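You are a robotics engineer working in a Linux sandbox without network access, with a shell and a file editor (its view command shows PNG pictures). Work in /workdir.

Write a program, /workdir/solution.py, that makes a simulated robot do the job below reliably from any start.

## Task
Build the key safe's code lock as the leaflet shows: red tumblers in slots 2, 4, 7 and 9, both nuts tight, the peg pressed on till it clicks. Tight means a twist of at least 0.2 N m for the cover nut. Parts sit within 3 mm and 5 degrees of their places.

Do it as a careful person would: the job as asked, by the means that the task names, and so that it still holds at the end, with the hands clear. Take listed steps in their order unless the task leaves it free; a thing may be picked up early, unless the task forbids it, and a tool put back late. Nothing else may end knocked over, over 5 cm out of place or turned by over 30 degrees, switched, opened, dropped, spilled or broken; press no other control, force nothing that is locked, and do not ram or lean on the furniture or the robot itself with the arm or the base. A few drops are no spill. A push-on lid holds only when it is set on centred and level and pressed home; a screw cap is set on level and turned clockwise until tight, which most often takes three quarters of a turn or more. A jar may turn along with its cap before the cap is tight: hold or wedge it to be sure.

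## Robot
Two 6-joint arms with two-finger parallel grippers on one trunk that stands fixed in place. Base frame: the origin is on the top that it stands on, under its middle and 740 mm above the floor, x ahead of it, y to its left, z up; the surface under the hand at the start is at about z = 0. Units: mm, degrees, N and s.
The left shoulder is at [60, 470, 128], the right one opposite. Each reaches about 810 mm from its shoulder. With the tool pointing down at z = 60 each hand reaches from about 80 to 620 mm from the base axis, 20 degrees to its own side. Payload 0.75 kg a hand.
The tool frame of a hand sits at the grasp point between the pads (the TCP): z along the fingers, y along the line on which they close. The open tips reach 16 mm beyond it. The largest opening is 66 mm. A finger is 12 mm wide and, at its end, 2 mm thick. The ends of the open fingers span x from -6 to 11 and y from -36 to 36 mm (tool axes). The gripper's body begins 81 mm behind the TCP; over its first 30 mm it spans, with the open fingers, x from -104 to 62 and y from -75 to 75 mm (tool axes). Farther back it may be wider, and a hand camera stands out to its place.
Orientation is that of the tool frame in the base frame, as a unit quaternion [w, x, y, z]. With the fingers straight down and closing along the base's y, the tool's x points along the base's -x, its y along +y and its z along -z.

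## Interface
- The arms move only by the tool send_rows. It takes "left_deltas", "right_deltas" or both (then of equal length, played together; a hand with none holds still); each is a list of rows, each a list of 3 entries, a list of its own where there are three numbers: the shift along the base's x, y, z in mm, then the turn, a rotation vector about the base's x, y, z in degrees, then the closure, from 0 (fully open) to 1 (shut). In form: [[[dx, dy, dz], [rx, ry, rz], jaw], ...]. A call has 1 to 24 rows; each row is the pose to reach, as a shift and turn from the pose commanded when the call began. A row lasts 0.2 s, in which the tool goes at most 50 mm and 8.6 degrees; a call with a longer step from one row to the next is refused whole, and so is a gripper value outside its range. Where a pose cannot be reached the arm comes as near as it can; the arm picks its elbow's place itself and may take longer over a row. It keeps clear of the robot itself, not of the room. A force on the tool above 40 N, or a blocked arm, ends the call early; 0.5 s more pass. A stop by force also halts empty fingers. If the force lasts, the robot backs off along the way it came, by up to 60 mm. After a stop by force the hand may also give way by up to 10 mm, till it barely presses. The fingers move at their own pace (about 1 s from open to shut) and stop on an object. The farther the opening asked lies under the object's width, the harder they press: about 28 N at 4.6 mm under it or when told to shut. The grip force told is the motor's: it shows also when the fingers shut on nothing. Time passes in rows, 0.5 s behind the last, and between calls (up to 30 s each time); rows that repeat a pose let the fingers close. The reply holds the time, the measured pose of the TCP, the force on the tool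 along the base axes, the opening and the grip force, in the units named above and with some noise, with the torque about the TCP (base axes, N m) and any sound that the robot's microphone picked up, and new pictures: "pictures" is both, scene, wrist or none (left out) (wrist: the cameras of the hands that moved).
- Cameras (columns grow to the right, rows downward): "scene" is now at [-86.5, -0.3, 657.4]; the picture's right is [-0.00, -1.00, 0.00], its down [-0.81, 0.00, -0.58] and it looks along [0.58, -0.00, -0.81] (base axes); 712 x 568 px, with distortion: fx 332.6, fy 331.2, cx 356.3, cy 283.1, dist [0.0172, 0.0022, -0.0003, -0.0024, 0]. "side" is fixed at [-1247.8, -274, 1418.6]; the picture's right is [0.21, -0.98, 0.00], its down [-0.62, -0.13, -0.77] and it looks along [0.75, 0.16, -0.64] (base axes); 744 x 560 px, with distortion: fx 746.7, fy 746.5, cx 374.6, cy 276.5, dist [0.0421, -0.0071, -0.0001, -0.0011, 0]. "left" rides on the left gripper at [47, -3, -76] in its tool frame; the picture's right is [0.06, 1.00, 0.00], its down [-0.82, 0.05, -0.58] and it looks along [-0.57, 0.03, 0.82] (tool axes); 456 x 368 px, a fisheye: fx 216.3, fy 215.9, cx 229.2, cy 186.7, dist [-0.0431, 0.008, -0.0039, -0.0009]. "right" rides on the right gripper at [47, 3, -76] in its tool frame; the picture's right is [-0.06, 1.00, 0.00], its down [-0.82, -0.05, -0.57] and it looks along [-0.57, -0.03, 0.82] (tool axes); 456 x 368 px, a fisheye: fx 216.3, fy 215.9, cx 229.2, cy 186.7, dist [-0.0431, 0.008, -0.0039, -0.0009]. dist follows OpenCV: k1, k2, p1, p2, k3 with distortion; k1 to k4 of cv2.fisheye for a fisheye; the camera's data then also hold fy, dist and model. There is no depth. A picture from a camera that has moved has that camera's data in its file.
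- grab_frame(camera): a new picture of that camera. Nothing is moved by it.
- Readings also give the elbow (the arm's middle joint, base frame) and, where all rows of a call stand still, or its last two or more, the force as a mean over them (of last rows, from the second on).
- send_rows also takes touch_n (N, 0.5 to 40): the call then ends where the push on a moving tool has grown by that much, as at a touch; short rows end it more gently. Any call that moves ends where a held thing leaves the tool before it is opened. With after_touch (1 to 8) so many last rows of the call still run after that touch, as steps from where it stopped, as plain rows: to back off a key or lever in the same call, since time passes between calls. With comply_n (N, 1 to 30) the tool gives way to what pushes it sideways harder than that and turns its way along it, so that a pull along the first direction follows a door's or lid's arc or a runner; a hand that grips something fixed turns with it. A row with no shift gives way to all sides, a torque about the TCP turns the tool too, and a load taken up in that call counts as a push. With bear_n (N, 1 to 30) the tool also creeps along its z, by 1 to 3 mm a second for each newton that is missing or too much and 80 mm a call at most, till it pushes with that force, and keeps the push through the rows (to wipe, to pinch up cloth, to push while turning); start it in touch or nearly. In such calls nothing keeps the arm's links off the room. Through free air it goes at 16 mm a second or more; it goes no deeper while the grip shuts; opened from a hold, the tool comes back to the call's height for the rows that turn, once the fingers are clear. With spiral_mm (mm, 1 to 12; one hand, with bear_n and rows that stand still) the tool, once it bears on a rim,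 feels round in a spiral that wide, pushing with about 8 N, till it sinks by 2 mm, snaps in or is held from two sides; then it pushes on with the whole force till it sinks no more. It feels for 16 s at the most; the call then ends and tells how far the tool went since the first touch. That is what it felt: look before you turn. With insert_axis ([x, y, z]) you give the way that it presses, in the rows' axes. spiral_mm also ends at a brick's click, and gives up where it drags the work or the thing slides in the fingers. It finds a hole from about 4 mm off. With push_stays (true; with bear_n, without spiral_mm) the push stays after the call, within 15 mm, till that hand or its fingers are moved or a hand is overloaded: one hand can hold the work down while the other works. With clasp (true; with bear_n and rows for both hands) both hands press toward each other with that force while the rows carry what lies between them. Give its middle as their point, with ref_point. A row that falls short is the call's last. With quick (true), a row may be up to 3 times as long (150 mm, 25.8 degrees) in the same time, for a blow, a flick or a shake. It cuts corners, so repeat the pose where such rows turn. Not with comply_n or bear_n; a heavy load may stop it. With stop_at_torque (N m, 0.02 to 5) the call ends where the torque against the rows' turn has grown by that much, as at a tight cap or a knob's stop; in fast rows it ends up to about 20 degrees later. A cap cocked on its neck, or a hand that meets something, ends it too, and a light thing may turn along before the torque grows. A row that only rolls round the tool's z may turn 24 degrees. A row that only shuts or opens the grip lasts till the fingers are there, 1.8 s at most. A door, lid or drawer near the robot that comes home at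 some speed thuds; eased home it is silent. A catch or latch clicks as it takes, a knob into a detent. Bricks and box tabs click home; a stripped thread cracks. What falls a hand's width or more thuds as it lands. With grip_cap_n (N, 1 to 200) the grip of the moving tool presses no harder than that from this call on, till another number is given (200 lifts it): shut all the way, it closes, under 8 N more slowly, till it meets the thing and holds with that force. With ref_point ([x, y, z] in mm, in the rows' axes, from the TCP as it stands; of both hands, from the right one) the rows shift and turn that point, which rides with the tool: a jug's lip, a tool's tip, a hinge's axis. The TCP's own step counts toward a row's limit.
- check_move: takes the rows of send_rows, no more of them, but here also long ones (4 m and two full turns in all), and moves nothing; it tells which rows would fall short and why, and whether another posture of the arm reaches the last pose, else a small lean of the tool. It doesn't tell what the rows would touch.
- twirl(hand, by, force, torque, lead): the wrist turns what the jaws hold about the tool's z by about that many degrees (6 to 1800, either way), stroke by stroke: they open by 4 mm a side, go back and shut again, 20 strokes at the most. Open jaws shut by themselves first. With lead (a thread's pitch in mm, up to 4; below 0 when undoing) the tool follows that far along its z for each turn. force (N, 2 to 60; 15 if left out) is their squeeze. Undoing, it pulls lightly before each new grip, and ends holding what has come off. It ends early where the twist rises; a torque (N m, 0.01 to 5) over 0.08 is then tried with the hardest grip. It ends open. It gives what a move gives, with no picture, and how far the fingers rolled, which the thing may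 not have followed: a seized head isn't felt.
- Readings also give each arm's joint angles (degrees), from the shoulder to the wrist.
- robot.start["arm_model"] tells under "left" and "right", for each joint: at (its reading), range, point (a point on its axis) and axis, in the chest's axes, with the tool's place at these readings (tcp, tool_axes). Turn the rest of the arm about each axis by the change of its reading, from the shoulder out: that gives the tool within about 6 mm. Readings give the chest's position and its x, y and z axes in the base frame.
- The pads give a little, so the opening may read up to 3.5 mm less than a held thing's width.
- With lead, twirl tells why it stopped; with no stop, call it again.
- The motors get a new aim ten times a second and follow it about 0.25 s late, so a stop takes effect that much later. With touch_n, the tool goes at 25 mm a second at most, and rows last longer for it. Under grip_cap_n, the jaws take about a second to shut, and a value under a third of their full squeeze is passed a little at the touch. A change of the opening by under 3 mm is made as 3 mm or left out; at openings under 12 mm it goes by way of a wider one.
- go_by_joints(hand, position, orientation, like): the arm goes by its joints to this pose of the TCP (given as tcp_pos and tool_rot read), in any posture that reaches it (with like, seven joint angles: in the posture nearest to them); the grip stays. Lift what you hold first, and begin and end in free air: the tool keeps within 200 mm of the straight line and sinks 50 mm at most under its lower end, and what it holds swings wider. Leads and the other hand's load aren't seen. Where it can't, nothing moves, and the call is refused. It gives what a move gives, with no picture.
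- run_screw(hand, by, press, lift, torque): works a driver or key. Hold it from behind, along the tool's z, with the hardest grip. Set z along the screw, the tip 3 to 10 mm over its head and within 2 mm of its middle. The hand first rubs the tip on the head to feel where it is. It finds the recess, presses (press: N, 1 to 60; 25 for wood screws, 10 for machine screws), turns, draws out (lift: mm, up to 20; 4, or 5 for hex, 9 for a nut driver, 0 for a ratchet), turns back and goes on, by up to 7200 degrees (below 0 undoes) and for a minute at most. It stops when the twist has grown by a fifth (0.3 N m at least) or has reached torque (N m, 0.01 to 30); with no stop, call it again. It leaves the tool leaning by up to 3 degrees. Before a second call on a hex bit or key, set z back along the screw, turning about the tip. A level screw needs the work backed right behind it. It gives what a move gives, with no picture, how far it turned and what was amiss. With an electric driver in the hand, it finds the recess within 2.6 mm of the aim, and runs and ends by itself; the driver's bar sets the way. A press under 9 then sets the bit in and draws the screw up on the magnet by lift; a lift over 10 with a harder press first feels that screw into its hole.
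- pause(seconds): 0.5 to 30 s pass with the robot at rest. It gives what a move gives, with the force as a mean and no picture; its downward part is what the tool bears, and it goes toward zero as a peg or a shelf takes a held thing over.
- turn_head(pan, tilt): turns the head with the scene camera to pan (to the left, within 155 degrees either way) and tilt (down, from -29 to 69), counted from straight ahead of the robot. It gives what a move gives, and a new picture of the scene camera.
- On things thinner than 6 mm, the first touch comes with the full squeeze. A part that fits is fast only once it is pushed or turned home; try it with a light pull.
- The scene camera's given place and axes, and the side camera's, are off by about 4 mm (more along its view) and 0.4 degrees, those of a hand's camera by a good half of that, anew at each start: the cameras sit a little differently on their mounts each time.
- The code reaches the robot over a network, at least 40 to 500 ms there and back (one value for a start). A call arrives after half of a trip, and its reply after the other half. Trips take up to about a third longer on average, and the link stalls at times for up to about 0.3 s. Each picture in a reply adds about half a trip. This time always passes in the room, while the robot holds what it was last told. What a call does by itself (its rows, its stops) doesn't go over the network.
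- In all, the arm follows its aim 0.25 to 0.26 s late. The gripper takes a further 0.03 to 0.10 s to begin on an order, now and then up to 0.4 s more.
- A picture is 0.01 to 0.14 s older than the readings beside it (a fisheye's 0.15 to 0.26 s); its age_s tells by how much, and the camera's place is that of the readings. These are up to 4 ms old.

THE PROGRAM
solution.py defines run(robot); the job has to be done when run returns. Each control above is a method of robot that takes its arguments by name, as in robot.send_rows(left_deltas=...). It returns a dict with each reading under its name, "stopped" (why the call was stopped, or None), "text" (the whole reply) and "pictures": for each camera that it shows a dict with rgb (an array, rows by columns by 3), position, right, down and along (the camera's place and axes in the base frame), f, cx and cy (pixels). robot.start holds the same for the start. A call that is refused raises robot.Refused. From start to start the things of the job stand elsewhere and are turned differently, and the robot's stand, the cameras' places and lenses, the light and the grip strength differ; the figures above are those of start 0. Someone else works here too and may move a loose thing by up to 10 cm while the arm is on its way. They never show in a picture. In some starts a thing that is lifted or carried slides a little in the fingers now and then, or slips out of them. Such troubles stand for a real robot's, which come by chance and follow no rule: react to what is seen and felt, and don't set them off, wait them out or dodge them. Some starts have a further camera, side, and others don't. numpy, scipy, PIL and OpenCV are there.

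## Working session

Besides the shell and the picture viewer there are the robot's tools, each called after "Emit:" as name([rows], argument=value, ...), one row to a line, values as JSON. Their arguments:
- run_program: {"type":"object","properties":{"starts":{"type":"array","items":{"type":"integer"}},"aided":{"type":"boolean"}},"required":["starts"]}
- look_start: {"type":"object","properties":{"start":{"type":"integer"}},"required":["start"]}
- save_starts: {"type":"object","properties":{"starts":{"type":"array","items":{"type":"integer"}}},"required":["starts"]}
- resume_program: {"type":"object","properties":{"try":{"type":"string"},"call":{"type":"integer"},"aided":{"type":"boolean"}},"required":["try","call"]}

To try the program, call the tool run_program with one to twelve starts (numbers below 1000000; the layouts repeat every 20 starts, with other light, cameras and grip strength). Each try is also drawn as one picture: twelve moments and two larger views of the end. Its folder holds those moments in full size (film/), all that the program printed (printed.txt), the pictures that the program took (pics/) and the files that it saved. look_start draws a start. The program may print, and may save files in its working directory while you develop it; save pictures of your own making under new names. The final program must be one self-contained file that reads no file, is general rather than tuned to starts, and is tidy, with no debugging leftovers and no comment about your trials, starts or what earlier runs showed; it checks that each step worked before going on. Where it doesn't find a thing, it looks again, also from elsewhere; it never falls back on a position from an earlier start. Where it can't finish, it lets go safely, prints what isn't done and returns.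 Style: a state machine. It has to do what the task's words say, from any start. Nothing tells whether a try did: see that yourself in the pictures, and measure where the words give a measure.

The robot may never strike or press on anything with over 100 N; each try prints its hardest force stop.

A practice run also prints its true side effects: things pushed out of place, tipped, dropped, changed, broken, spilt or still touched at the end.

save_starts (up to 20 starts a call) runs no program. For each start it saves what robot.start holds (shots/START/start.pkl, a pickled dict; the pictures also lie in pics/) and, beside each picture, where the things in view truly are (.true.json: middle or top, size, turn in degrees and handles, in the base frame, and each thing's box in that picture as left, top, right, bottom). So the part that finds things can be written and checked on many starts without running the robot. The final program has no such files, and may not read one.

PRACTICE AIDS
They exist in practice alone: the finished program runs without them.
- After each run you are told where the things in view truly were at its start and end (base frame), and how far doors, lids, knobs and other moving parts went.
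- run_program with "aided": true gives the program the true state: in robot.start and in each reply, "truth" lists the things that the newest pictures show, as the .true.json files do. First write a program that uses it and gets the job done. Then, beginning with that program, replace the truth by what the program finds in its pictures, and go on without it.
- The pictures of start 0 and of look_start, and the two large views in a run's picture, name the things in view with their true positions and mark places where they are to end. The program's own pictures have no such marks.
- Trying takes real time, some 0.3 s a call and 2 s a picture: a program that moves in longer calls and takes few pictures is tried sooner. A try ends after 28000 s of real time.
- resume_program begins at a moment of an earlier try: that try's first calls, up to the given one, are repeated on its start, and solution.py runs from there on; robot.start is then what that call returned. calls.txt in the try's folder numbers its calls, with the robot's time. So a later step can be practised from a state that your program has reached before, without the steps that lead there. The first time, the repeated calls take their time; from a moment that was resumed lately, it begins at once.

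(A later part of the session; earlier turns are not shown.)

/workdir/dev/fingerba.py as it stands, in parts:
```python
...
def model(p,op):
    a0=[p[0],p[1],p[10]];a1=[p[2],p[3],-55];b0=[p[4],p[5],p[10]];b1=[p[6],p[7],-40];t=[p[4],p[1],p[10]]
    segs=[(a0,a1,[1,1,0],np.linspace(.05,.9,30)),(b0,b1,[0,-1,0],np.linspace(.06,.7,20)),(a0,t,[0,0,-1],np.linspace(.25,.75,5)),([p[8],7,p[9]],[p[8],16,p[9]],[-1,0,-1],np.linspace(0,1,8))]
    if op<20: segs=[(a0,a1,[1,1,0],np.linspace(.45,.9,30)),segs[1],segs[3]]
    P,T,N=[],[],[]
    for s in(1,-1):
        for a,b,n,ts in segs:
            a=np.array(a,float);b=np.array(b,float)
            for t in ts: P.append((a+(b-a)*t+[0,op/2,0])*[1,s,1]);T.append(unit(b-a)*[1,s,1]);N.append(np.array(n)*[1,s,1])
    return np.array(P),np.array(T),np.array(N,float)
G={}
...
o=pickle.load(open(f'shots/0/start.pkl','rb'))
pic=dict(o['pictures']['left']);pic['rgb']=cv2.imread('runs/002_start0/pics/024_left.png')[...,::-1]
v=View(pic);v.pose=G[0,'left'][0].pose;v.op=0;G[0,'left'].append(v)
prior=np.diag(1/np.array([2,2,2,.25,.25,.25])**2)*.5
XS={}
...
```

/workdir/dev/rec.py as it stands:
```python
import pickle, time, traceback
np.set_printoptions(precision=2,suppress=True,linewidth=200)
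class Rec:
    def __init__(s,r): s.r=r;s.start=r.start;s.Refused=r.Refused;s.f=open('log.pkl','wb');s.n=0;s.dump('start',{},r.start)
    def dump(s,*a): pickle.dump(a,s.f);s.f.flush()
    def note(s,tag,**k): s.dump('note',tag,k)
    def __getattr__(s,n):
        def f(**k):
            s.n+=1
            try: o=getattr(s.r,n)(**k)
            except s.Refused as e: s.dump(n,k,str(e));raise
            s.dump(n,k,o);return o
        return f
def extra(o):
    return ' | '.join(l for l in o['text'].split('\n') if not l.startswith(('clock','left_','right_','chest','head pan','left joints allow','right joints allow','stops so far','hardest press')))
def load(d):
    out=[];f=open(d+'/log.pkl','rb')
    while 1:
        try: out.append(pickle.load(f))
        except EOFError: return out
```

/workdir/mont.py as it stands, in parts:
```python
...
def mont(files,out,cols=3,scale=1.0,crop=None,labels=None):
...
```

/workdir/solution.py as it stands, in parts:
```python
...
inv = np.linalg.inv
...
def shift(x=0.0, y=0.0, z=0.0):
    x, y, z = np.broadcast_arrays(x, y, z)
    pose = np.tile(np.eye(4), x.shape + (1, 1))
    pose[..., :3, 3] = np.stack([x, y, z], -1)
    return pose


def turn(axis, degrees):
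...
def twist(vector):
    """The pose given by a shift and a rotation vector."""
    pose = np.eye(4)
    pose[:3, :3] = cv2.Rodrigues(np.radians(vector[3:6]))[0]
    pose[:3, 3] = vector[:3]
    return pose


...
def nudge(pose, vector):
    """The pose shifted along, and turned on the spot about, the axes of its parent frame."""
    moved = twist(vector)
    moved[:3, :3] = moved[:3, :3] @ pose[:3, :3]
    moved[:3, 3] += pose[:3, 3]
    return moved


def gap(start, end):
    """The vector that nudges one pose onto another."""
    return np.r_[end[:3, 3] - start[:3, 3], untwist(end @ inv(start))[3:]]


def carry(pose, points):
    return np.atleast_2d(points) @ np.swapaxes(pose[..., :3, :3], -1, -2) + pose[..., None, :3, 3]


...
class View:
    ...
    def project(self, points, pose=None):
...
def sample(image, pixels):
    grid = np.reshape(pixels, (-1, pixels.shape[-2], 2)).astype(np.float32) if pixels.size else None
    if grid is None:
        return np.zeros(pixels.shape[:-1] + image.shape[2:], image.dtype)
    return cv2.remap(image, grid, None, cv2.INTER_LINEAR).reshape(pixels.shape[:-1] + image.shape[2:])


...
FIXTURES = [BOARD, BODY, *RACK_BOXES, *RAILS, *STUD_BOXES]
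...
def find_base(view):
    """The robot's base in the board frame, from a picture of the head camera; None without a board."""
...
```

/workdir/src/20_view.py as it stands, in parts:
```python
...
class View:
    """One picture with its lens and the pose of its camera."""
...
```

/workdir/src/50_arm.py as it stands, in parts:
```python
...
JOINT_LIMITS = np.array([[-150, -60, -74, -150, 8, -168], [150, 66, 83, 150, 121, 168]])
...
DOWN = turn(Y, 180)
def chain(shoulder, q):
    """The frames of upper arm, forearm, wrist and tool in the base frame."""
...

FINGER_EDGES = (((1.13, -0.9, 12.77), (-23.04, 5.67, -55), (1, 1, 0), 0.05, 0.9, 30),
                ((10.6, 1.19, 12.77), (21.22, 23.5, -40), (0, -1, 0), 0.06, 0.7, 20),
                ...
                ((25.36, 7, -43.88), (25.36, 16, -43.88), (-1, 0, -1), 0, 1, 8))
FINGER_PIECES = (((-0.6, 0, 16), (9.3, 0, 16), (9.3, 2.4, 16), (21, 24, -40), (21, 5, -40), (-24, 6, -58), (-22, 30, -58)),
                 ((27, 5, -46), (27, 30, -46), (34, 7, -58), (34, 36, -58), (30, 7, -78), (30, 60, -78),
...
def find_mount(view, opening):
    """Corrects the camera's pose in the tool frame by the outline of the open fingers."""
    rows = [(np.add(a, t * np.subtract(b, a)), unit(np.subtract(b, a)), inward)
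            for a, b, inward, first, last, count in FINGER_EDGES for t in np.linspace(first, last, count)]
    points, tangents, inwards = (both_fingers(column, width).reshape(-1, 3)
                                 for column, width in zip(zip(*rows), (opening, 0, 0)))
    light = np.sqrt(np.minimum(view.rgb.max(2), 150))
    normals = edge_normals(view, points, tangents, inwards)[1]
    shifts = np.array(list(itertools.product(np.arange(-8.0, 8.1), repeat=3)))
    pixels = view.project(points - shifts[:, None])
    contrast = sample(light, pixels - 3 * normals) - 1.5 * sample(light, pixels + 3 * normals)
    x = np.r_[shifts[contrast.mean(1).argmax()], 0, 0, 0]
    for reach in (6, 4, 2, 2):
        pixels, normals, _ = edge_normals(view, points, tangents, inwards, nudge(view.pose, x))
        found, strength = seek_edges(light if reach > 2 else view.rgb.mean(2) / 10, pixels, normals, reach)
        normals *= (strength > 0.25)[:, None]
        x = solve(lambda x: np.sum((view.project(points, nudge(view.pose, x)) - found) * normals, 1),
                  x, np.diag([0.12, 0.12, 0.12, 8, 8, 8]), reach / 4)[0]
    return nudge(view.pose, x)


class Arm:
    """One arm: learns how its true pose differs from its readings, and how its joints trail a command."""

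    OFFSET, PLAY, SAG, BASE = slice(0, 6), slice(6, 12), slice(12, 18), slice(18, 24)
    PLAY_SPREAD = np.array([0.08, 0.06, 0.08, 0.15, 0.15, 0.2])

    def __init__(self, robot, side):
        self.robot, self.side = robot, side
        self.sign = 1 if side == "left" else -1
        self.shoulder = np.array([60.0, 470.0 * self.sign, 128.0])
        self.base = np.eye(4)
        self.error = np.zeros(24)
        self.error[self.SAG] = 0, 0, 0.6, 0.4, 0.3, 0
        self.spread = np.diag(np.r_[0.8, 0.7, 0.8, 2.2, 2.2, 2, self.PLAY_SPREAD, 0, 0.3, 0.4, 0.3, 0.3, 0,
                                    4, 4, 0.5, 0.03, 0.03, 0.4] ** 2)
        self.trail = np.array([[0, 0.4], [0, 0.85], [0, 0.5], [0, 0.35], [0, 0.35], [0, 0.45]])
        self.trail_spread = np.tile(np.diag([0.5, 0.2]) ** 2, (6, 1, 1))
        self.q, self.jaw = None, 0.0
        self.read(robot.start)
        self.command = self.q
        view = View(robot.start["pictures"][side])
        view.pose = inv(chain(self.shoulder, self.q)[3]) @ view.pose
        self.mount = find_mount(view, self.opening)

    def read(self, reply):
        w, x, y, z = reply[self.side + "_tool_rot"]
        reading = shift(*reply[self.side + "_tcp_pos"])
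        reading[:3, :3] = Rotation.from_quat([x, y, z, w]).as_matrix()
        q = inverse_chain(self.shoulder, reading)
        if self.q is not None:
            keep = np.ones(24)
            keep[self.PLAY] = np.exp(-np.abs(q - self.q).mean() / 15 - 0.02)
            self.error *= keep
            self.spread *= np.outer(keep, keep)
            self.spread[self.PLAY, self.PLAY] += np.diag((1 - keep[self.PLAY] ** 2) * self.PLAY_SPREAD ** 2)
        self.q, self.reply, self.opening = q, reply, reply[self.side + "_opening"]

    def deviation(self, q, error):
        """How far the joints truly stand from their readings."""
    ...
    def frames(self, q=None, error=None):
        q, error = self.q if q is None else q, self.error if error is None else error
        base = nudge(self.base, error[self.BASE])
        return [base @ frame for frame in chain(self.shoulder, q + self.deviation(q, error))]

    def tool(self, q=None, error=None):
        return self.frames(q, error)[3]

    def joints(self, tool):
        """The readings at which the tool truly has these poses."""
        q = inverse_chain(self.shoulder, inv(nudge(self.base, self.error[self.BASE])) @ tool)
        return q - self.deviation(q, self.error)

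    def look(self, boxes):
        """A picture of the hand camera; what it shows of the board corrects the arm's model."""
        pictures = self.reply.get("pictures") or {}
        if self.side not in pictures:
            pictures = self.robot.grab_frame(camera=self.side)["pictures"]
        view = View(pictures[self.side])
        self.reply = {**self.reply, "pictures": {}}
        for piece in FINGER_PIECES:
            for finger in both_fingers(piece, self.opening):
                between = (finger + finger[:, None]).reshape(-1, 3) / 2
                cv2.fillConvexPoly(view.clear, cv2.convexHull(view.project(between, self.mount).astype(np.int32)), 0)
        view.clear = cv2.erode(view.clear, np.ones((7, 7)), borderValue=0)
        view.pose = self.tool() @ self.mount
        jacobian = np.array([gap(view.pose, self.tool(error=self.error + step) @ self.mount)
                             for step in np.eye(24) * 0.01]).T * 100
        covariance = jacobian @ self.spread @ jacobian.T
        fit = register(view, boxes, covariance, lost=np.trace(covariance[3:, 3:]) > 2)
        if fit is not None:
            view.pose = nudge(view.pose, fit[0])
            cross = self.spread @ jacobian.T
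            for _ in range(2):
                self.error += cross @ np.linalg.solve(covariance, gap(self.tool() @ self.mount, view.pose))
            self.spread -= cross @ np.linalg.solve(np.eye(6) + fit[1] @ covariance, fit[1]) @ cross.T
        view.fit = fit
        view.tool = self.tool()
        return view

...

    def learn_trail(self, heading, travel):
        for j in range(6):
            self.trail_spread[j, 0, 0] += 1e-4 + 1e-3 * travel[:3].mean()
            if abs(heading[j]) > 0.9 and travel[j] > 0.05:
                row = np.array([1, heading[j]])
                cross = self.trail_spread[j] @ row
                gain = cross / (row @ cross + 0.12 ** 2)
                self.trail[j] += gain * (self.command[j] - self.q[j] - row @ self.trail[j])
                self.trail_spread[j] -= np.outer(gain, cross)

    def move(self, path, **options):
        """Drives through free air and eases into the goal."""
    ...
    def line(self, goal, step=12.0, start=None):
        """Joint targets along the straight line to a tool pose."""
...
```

```bash
cd /workdir && python - <<'E'
s=open('dev/fingerba.py').read()
s=s.replace("v=View(pic);v.pose=G[0,'left'][0].pose;v.op=0;G[0,'left'].append(v)","""exec(open('dev/rec.py').read())
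for s in(0,2,3):
    L=load(f'runs/012_start{s}')
    for a,b in zip(L,L[1:]):
        if b[0]=='note' and b[1]=='op':
            h=b[2]['h'];o=a[2];v=View(o['pictures'][h]);v.pose=G[s,h][0].pose;v.op=o[h+'_opening'];G[s,h].append(v);print(v.op,end=' ')
""").replace("if op<20: segs=[(a0,a1,[1,1,0],np.linspace(.45,.9,30)),segs[1],segs[3]]","if op<20: segs=[(a0,a1,[1,1,0],np.linspace(.45,.9,30)),segs[1],([p[8],13,p[9]],[p[8],17,p[9]],[-1,0,-1],np.linspace(0,1,8))]")
s+="\nfor s in(0,2,3): print(XS[s,'left'],XS[s,'right'])\n"
open('dev/fingerba.py','w').write(s)
E
python dev/fingerba.py
```

```text
65.9 39.9 14.9 0.0 65.9 65.9 39.9 14.9 0.0 65.9 66.1 40.0 15.1 0.0 65.5 66.1 40.0 15.1 0.0 65.5 66.0 40.0 15.0 0.0 66.0 66.0 40.0 15.0 0.0 66.0 [  0.54  -0.32 -22.41   5.69  10.06   1.08  21.65  22.43  30.78 -51.97  13.94] 0.9490296711362575 1.4108256334713274
[  0.58  -0.29 -23.9    6.31  10.2    0.76  21.05  23.9   29.85 -49.37  13.86] 0.30174408765636546 0.5292889101784314
[  0.47  -0.23 -24.32   6.5   10.19   0.61  20.9   24.31  26.74 -45.27  14.16] 0.21924762195948438 0.4017412994550952
[  0.29  -0.1  -24.44   6.55  10.1    0.55  20.93  24.15  25.2  -43.5   14.54] 0.20480270774973236 0.369152462270833
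[  0.19  -0.04 -24.57   6.62  10.05   0.51  20.92  24.19  25.18 -43.81  14.71] 0.18723738069802037 0.3559044301399803
[  0.12   0.01 -24.69   6.68  10.02   0.45  20.91  24.27  25.72 -44.73  14.87] 0.18310982196632558 0.32525191861760655
[ -0.09  -0.06 -25.2    6.81  10.06   0.41  21.04  24.27  26.55 -45.71  15.09] 0.15735136845452824 0.3126086460168501
[ -0.13  -0.05 -25.48   6.94  10.08   0.27  20.99  24.51  26.7  -45.79  15.16] 0.12672585085217042 0.19987139002637427
[ -0.14  -0.03 -25.6    7.01  10.11   0.18  20.94  24.66  26.71 -45.71  15.15] 0.11878421394707059 0.2009857230074793
[ -0.13  -0.04 -25.69   7.05  10.12   0.16  20.92  24.7   26.55 -45.45  15.14] 0.11156969194157522 0.17870717394338487
[ 0.13  0.28  0.7  -0.21 -0.01 -0.11] [2.26 1.29 2.52 0.15 0.14 0.1 ] [4.26 2.58 5.78 0.52 0.37 0.29]
[-0.14  1.22 -0.77  0.01  0.03  0.14] [1.77 1.56 2.58 0.12 0.18 0.13] [3.9  4.87 6.2  0.21 0.34 0.49]
[-4.26  1.31  2.72 -0.52 -0.14 -0.25] [-0.93  1.55 -1.06  0.1  -0.05  0.1 ]
[-0.79 -0.01  5.78 -0.33  0.07 -0.05] [ 2.28  3.12 -2.14  0.06  0.34  0.09]
[ 1.05 -0.16  2.57 -0.08 -0.06 -0.09] [ 0.61  2.42  3.31  0.05 -0.12  0.24]
```

```bash
cd /workdir && python - <<'E'
import re
s=open('src/50_arm.py').read()
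a=s.index('FINGER_EDGES =');b=s.index('FINGER_PIECES =')
s=s[:a]+'''FINGER_EDGES = (((-0.8, 0, 15.2), (-26.4, 7.05, -55), (1, 1, 0), 0.04, 0.6, 24),
                ((9.4, 0.16, 15.2), (20.2, 24.7, -40), (0, -1, 0), 0.06, 0.6, 20),
                ((-0.8, 0, 15.2), (9.4, 0, 15.2), (0, 0, -1), 0.2, 0.8, 8))
'''+s[b:]
s=s.replace("np.diag([0.12, 0.12, 0.12, 8, 8, 8])","np.diag([0.1, 0.1, 0.1, 200, 200, 200])")
s=s.replace('''    OFFSET, PLAY, SAG, BASE = slice(0, 6), slice(6, 12), slice(12, 18), slice(18, 24)
    PLAY_SPREAD = np.array([0.08, 0.06, 0.08, 0.15, 0.15, 0.2])
''','''    OFFSET, PLAY, SAG, BASE, TOOL = (slice(i, i + 6) for i in range(0, 30, 6))
    PLAY_SPREAD = np.array([0.05, 0.05, 0.06, 0.1, 0.1, 0.15])
''')
s=s.replace('''        self.error = np.zeros(24)
        self.error[self.SAG] = 0, 0, 0.6, 0.4, 0.3, 0
        self.spread = np.diag(np.r_[0.8, 0.7, 0.8, 2.2, 2.2, 2, self.PLAY_SPREAD, 0, 0.3, 0.4, 0.3, 0.3, 0,
                                    4, 4, 0.5, 0.03, 0.03, 0.4] ** 2)
''','''        self.error = np.zeros(30)
        self.spread = np.diag(np.r_[0.9, 0.7, 0.8, 2.2, 2, 2, self.PLAY_SPREAD, 0, 0.3, 0.4, 0.3, 0.3, 0,
                                    4, 4, 0.5, 0.15, 0.15, 0.4, 0.4, 0.4, 0.4, 0.2, 0.2, 0.2] ** 2)
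''').replace('np.ones(24)','np.ones(30)').replace('np.eye(24)','np.eye(30)').replace('/ 15 - 0.02)','/ 10 - 0.08)')
s=s.replace('''        return [base @ frame for frame in chain(self.shoulder, q + self.deviation(q, error))]
''','''        *links, tool = (base @ frame for frame in chain(self.shoulder, q + self.deviation(q, error)))
        return *links, tool @ twist(error[self.TOOL])
''')
s=s.replace('''inv(nudge(self.base, self.error[self.BASE])) @ tool)''','''inv(nudge(self.base, self.error[self.BASE])) @ tool @ inv(twist(self.error[self.TOOL])))''')
s=s.replace('''    def learn_trail''','''    def hop(self, q):
        """A short move by the joints, after which the commanded pose is known exactly."""
        heading, before = np.tanh((q - self.q) / 0.04), self.q
        command = q + self.trail[:, 0] + heading * self.trail[:, 1]
        pose = chain(self.shoulder, command)[3]
        self.read(self.robot.go_by_joints(
            hand=self.side, position=pose[:3, 3].tolist(), like=list(self.reply[self.side + "_joint angles"]),
            orientation=np.roll(Rotation.from_matrix(pose[:3, :3]).as_quat(), 1).tolist()))
        self.command = self.q if self.reply["stopped"] else command
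        self.learn_trail(heading, np.abs(self.q - before))

    def learn_trail''')
open('src/50_arm.py','w').write(s)
E
cat > dev/e2.py <<'E'
def run(robot):
    robot=Rec(robot);rng=np.random.default_rng(2)
    arms=[Arm(robot,h) for h in('left','right')]
    base=find_base(View(robot.start['pictures']['scene']))
    tr=robot.start['truth'];x0=[t for t in tr if t['name']=='lock cover'][0]['centre'][0]+30
    for a in arms:
        a.base=base;v=a.look(FIXTURES)
        a.park=np.array([-8*a.sign,-8,10,0,88,-8*a.sign]);a.hop(a.q+np.sign(a.park-a.q));a.move(a.park)
    for a in arms:
        def go(T,tag,**k):
            q=a.joints(T)
            if not((q>JOINT_LIMITS[0]).all() and (q<JOINT_LIMITS[1]).all() and q[1]>-15): return
            a.move(q,picture=True)
            e0=gap(T,a.tool());v=a.look(FIXTURES)
            robot.note(tag,h=a.side,e0=e0,e1=gap(T,a.tool()),cam=v.pose,quality=getattr(v,'quality',(0,0)),clear=v.clear,**k)
        go(shift(30,150*a.sign,150)@DOWN,'big')
        for i in ([1,2,3,13] if a.sign>0 else [15,12,0]):
            p=np.array(tr[i]['centre'])-[x0,0,0]
            for yaw,tilt in((-110,-25),(-50,-25),(0,15),(40,-25),(90,-20)):
                T=shift(*p)@turn(Z,yaw*a.sign)@DOWN@turn(Y,tilt)@shift(0,0,-52)
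                if carry(T,[[-104,0,-100],[62,75,-100],[62,-75,-100],[0,0,-200]])[:,0].max()<215: go(T,'part',name=tr[i]['name'],i=i,p=p)
        for yaw,tilt in((-90,-35),(0,-35),(0,20)): go(shift(0,83*a.sign,62)@turn(Z,yaw*a.sign)@DOWN@turn(Y,tilt)@shift(0,0,-45),'part',name='stud',i=-1,p=np.array([0,83*a.sign,62]))
        T0=shift(20,10*a.sign,105)@DOWN
        go(T0,'big')
        for k in range(30):
            T=shift(*rng.uniform(-1.5,1.5,3))@T0
            if k%10<5: a.move(a.line(T))
            else: a.hop(a.joints(T))
            robot.note('rows' if k%10<5 else 'hop',h=a.side,e0=gap(T,a.tool()))
        for k in range(12):
            T=shift(0,0,10*(k%2))@T0
            if k%4<2: a.move(a.line(T))
            else: a.hop(a.joints(T))
            robot.note('vrows' if k%4<2 else 'vhop',h=a.side,e0=gap(T,a.tool()))
        print(a.trail.T)
        go(shift(0,0,60)@T0,'big')
        a.move(a.park)
E
cat src/{10,20,30,50}*.py dev/rec.py dev/e2.py > solution.py
```

```text
(no output)
```

Emit:
run_program(starts=[0,20], aided=true)

```text
start 0: the program ran to its end; ended at 260 s after 129 calls; force stops 0; side effects: none; picture: runs/013_start0/film.png
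truly, at the start (base frame, mm): lock slide middle [416.0, -181.0, 24.0], turned -24.0 degrees; return spring middle [397.0, 124.0, 25.0], turned 28.0 degrees; plain tumbler middle [329.0, 371.0, 4.0], turned 177.0 degrees; code tumbler middle [342.0, 250.0, 26.0], turned 65.0 degrees; plain tumbler middle [163.0, 331.0, 26.0], turned -99.0 degrees; code tumbler middle [245.0, 275.0, 26.0], turned -170.0 degrees; plain tumbler middle [259.0, 185.0, 26.0], turned -20.0 degrees; plain tumbler middle [206.0, 121.0, 26.0], turned -105.0 degrees; code tumbler middle [274.0, 224.0, 26.0], turned 156.0 degrees; plain tumbler middle [111.0, 283.0, 7.0], turned 96.0 degrees; code tumbler middle [238.0, 141.0, 26.0], turned -153.0 degrees; plain tumbler middle [289.0, 342.0, 26.0], turned 131.0 degrees; lock cover middle [225.0, -235.0, 33.0], turned -90.0 degrees; cover nut middle [401.0, 56.0, 19.0], turned -105.0 degrees; cover nut middle [418.0, -287.0, 19.0], turned 5.0 degrees; key peg middle [324.0, -144.0, 21.0], turned -3.0 degrees
truly, at the end (base frame, mm): lock slide middle [416.0, -181.0, 24.0], turned -24.0 degrees; return spring middle [391.0, 143.0, 19.0], turned 17.0 degrees; plain tumbler middle [329.0, 371.0, 4.0], turned 177.0 degrees; code tumbler middle [342.0, 250.0, 26.0], turned 65.0 degrees; plain tumbler middle [163.0, 331.0, 26.0], turned -99.0 degrees; code tumbler middle [245.0, 275.0, 26.0], turned -170.0 degrees; plain tumbler middle [259.0, 185.0, 26.0], turned -20.0 degrees; plain tumbler middle [206.0, 121.0, 26.0], turned -105.0 degrees; code tumbler middle [274.0, 224.0, 26.0], turned 156.0 degrees; plain tumbler middle [111.0, 283.0, 7.0], turned 96.0 degrees; code tumbler middle [238.0, 141.0, 26.0], turned -153.0 degrees; plain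 tumbler middle [288.0, 343.0, 26.0], turned 143.0 degrees; lock cover middle [225.0, -235.0, 33.0], turned -90.0 degrees; cover nut middle [401.0, 56.0, 19.0], turned -105.0 degrees; cover nut middle [418.0, -287.0, 19.0], turned 5.0 degrees; key peg middle [324.0, -146.0, 21.0], turned -73.0 degrees
[[ 0.01 -1.15 -0.66  0.03  0.05 -0.07]
 [ 0.26  0.59  0.45  0.08  0.14  0.33]]
[[-0.03 -1.13 -0.73  0.01  0.18 -0.02]
 [ 0.25  0.63  0.49  0.12  0.1   0.29]]

start 20: the program ran to its end; ended at 247 s after 129 calls; force stops 0; side effects: none; picture: runs/013_start20/film.png
truly, at the start (base frame, mm): lock slide middle [416.0, -181.0, 24.0], turned -24.0 degrees; return spring middle [397.0, 124.0, 25.0], turned 28.0 degrees; plain tumbler middle [329.0, 371.0, 4.0], turned 177.0 degrees; code tumbler middle [342.0, 250.0, 26.0], turned 65.0 degrees; plain tumbler middle [163.0, 331.0, 26.0], turned -99.0 degrees; code tumbler middle [245.0, 275.0, 26.0], turned -170.0 degrees; plain tumbler middle [259.0, 185.0, 26.0], turned -20.0 degrees; plain tumbler middle [206.0, 121.0, 26.0], turned -105.0 degrees; code tumbler middle [274.0, 224.0, 26.0], turned 156.0 degrees; plain tumbler middle [111.0, 283.0, 7.0], turned 96.0 degrees; code tumbler middle [238.0, 141.0, 26.0], turned -153.0 degrees; plain tumbler middle [289.0, 342.0, 26.0], turned 131.0 degrees; lock cover middle [225.0, -235.0, 33.0], turned -90.0 degrees; cover nut middle [401.0, 56.0, 19.0], turned -105.0 degrees; cover nut middle [418.0, -287.0, 19.0], turned 5.0 degrees; key peg middle [324.0, -144.0, 21.0], turned -3.0 degrees
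truly, at the end (base frame, mm): lock slide middle [416.0, -181.0, 24.0], turned -24.0 degrees; return spring middle [383.0, 142.0, 19.0], turned 5.0 degrees; plain tumbler middle [329.0, 371.0, 4.0], turned 177.0 degrees; code tumbler middle [342.0, 250.0, 26.0], turned 65.0 degrees; plain tumbler middle [163.0, 331.0, 26.0], turned -99.0 degrees; code tumbler middle [245.0, 275.0, 26.0], turned -170.0 degrees; plain tumbler middle [259.0, 185.0, 26.0], turned -20.0 degrees; plain tumbler middle [206.0, 121.0, 26.0], turned -105.0 degrees; code tumbler middle [274.0, 224.0, 26.0], turned 156.0 degrees; plain tumbler middle [111.0, 283.0, 7.0], turned 96.0 degrees; code tumbler middle [238.0, 141.0, 26.0], turned -153.0 degrees; plain tumbler middle [288.0, 343.0, 26.0], turned 140.0 degrees; lock cover middle [225.0, -235.0, 33.0], turned -90.0 degrees; cover nut middle [401.0, 56.0, 19.0], turned -105.0 degrees; cover nut middle [418.0, -287.0, 19.0], turned 5.0 degrees; key peg middle [324.0, -146.0, 21.0], turned -73.0 degrees
[[-0.01 -1.16 -0.62  0.    0.03  0.03]
 [ 0.27  0.67  0.41  0.14  0.04  0.33]]
[[-0.04 -1.25 -0.83 -0.02  0.15  0.01]
 [ 0.27  0.61  0.45  0.15  0.06  0.31]]
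```

```bash
cd /workdir && cat > tmp/an.py <<'E'
exec(open('solution.py').read())
import sys;sys.path.insert(0,'.');from mont import mont
ims=[]
for s in (0,20):
    L=load(f'runs/013_start{s}');E={}
    for a,(k,tag,d) in zip(L,L[1:]):
        if k=='note':
            E.setdefault((d['h'],tag),[]).append(d['e0'])
            if tag=='part':
                E.setdefault((d['h'],'vis'),[]).append(d['e1']-d['e0'])
                v=View(a[2]['pictures'][d['h']]);v.pose=d['cam'];u=v.project(d['p'])
                ims.append(cv2.getRectSubPix(np.ascontiguousarray(a[2]['pictures'][d['h']]['rgb'][...,::-1]),(64,64),tuple(np.round(u))))
    for k,e in E.items(): print(s,k,len(e),np.sqrt(np.mean(np.square(e),0)))
mont(ims[:70],'tmp/a.png',10,3)
E
python tmp/an.py
```

```text
0 ('left', 'big') 3 [0.63 0.96 4.03 0.4  0.32 0.18]
0 ('left', 'part') 15 [0.85 0.64 1.2  0.26 0.3  0.21]
0 ('left', 'vis') 15 [0.35 0.96 0.3  0.23 0.24 0.12]
0 ('left', 'rows') 15 [0.45 0.56 2.62 0.28 0.16 0.19]
0 ('left', 'hop') 15 [0.65 0.58 2.36 0.26 0.21 0.09]
0 ('left', 'vrows') 6 [0.62 0.42 1.89 0.22 0.16 0.2 ]
0 ('left', 'vhop') 6 [0.45 0.46 1.79 0.14 0.1  0.08]
0 ('right', 'big') 3 [0.93 1.27 4.31 0.44 0.15 0.15]
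0 ('right', 'part') 14 [0.84 0.72 1.25 0.2  0.36 0.25]
0 ('right', 'vis') 14 [0.46 0.47 0.28 0.07 0.12 0.1 ]
0 ('right', 'rows') 15 [0.83 0.65 2.8  0.34 0.27 0.11]
0 ('right', 'hop') 15 [0.6  0.62 1.38 0.11 0.17 0.08]
0 ('right', 'vrows') 6 [0.68 0.5  1.2  0.15 0.22 0.09]
0 ('right', 'vhop') 6 [0.36 0.31 1.49 0.18 0.16 0.12]
20 ('left', 'big') 3 [0.75 1.31 4.51 0.58 0.23 0.17]
20 ('left', 'part') 15 [1.12 0.64 1.62 0.23 0.3  0.17]
20 ('left', 'vis') 15 [0.47 0.88 0.25 0.17 0.19 0.09]
20 ('left', 'rows') 15 [0.8  0.61 2.08 0.25 0.2  0.17]
20 ('left', 'hop') 15 [0.64 0.62 1.34 0.19 0.14 0.17]
20 ('left', 'vrows') 6 [0.5  0.66 1.6  0.15 0.06 0.08]
20 ('left', 'vhop') 6 [0.48 0.37 1.53 0.21 0.12 0.05]
20 ('right', 'big') 3 [0.28 0.8  3.46 0.45 0.31 0.17]
20 ('right', 'part') 14 [0.89 0.8  1.41 0.18 0.27 0.12]
20 ('right', 'vis') 14 [0.46 0.69 0.2  0.07 0.2  0.14]
20 ('right', 'rows') 15 [0.73 0.65 1.65 0.27 0.13 0.1 ]
20 ('right', 'hop') 15 [0.65 0.54 1.69 0.16 0.17 0.1 ]
20 ('right', 'vrows') 6 [0.44 0.75 1.62 0.19 0.14 0.16]
20 ('right', 'vhop') 6 [0.47 0.37 1.72 0.19 0.18 0.22]
```

View /workdir/tmp/a.png

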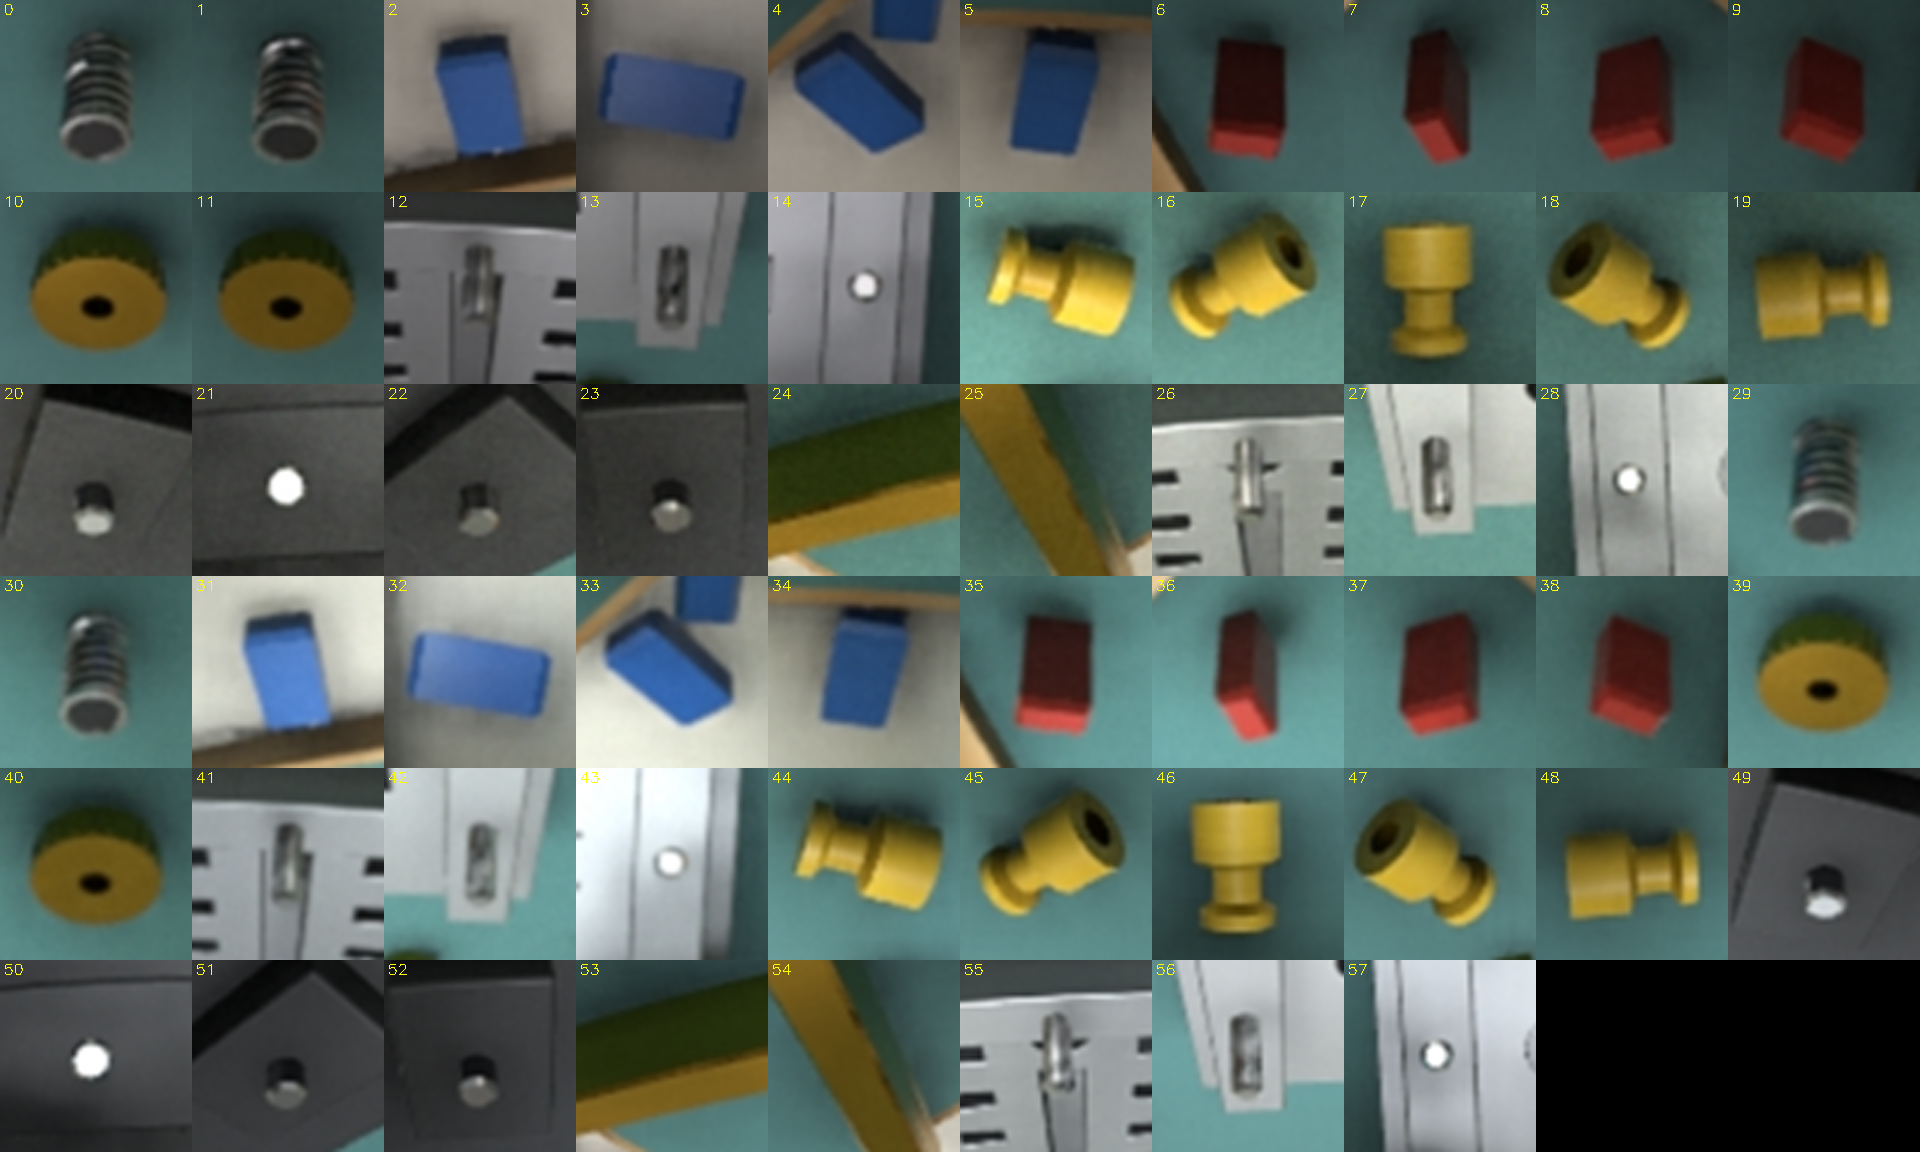

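```bash
cd /workdir && cat > tmp/an.py <<'E'
exec(open('solution.py').read())
import sys;sys.path.insert(0,'.');from mont import mont
class R: pass
ims=[]
def draw(v,rgb,sc=1.5):
    im=cv2.resize(rgb[...,::-1],None,fx=sc,fy=sc,interpolation=cv2.INTER_CUBIC)
    def ln(a,b,c): cv2.polylines(im,[(((v.project(np.linspace(a,b,30))+.5)*sc-.5)*16).astype('int32')],False,c,1,16,4)
    for z in(0,100,200,300): ln([225,-300,z],[225,300,z],(0,0,255))
    for y in(-300,-200,-100,0,100,200,300): ln([225,y,0],[225,y,300],(0,0,255))
    ln([205,-350,12],[205,350,12],(255,0,0))
    return im
for s in (0,7,18):
    r=R();r.start=pickle.load(open(f'shots/{s}/start.pkl','rb'))
    v=View(r.start['pictures']['scene']);b=find_base(v);ims.append(draw(v,r.start['pictures']['scene']['rgb'],2)[100:652,370:1054])
    for h in('left','right'):
        a=Arm(r,h);a.base=b;v=a.look(FIXTURES);ims.append(draw(v,r.start['pictures'][h]['rgb']))
mont(ims,'tmp/a.png',3)
E
python tmp/an.py
```

```text
(no output)
```

View /workdir/tmp/a.png

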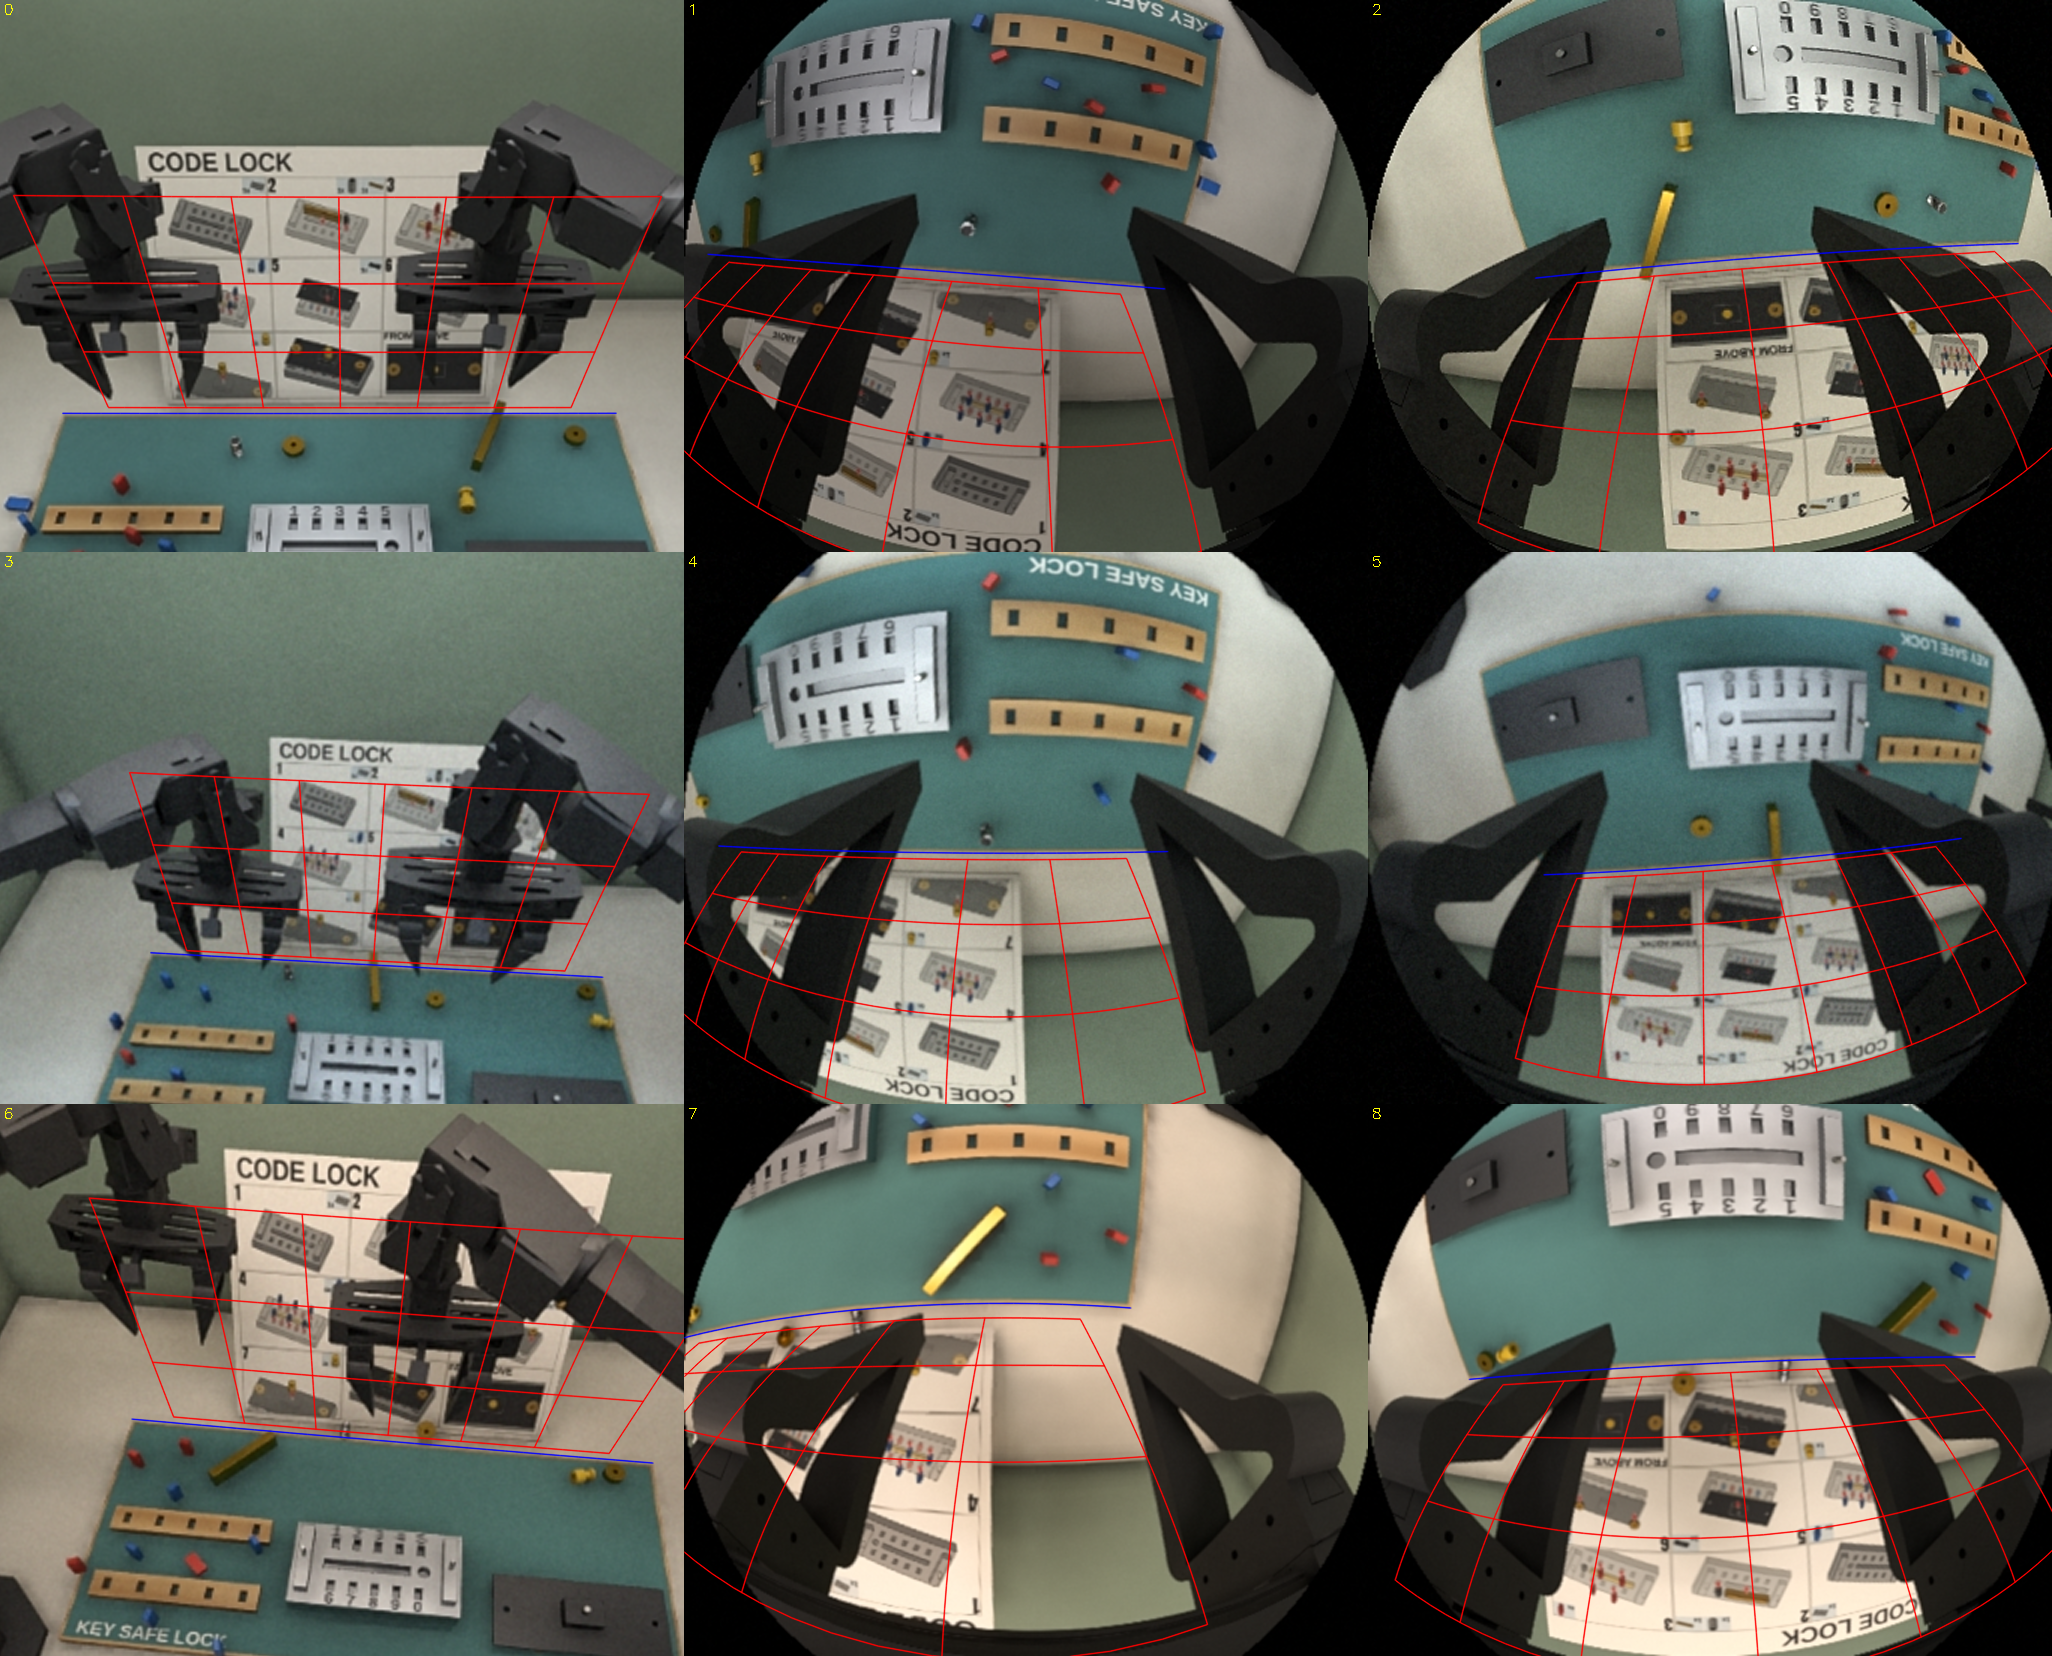

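```bash
cd /workdir && cat > tmp/an.py <<'E'
exec(open('solution.py').read())
import sys;sys.path.insert(0,'.');from mont import mont
from scipy.optimize import minimize
class R: pass
ims=[]
for s in range(20):
    r=R();r.start=pickle.load(open(f'shots/{s}/start.pkl','rb'))
    v=View(r.start['pictures']['scene']);b=find_base(v);vs=[v]
    for h in('left','right'):
        a=Arm(r,h);a.base=b;vs.append(a.look(FIXTURES))
    for v in vs:
        g=np.log(v.rgb.mean(2)+20);v.g=cv2.GaussianBlur(g,(0,0),1)-cv2.GaussianBlur(g,(0,0),6)
    H,Yy=np.meshgrid(np.arange(300,0,-3.),np.arange(170,-170,-3.),indexing='ij')
    def pts(x,H=H,Yy=Yy): return np.stack([x[0]+H*np.sin(np.radians(x[1]))+Yy*np.radians(x[2]),Yy,H*np.cos(np.radians(x[1]))],-1)
    def sc(x):
        P=pts(x);I=[sample(v.g*v.clear,v.project(P)) for v in vs];return -(I[0]*I[1]+I[0]*I[2]+I[1]*I[2]).mean()*100
    x=min(([a,l,0] for a in range(215,260,5) for l in range(0,30,3)),key=sc)
    x=minimize(sc,x,method='Nelder-Mead',options=dict(initial_simplex=np.vstack([x,x+np.eye(3)*2]),xatol=.1)).x;print(s,x,round(sc(x),2))
    H2,Y2=np.meshgrid(np.arange(380,-30,-1.5),np.arange(330,-330,-1.5),indexing='ij')
    ims.append(sample(vs[0].rgb,vs[0].project(pts(x,H2,Y2)))[...,::-1].astype('uint8').copy())
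mont(ims,'tmp/a.png',5,.85)
E
python tmp/an.py
```

```text
0 [232.05  28.45  -0.9 ] -1.83
1 [224.5   32.68  -1.12] -1.6
2 [240.07  28.76   2.01] -2.01
3 [243.88  27.84  -1.44] -1.94
4 [244.56  26.81  -0.66] -1.38
5 [248.1   28.84   1.04] -2.01
6 [226.74  27.76  -0.1 ] -2.2
7 [248.68  27.88  -0.28] -2.17
8 [232.97  27.63  -0.14] -1.19
9 [248.85  28.41  -0.46] -1.58
10 [231.67  27.88   2.54] -1.74
11 [238.32  28.51  -0.4 ] -1.41
12 [239.41  27.26   1.34] -1.37
13 [228.95  30.53   3.01] -2.11
14 [251.32  24.72   4.87] -1.72
15 [225.16  30.56  -0.1 ] -1.57
16 [241.23  30.43   2.36] -3.22
17 [240.2   30.21  -6.03] -0.96
18 [228.69  28.07   2.41] -1.49
19 [230.71  28.36  -0.45] -1.87
```

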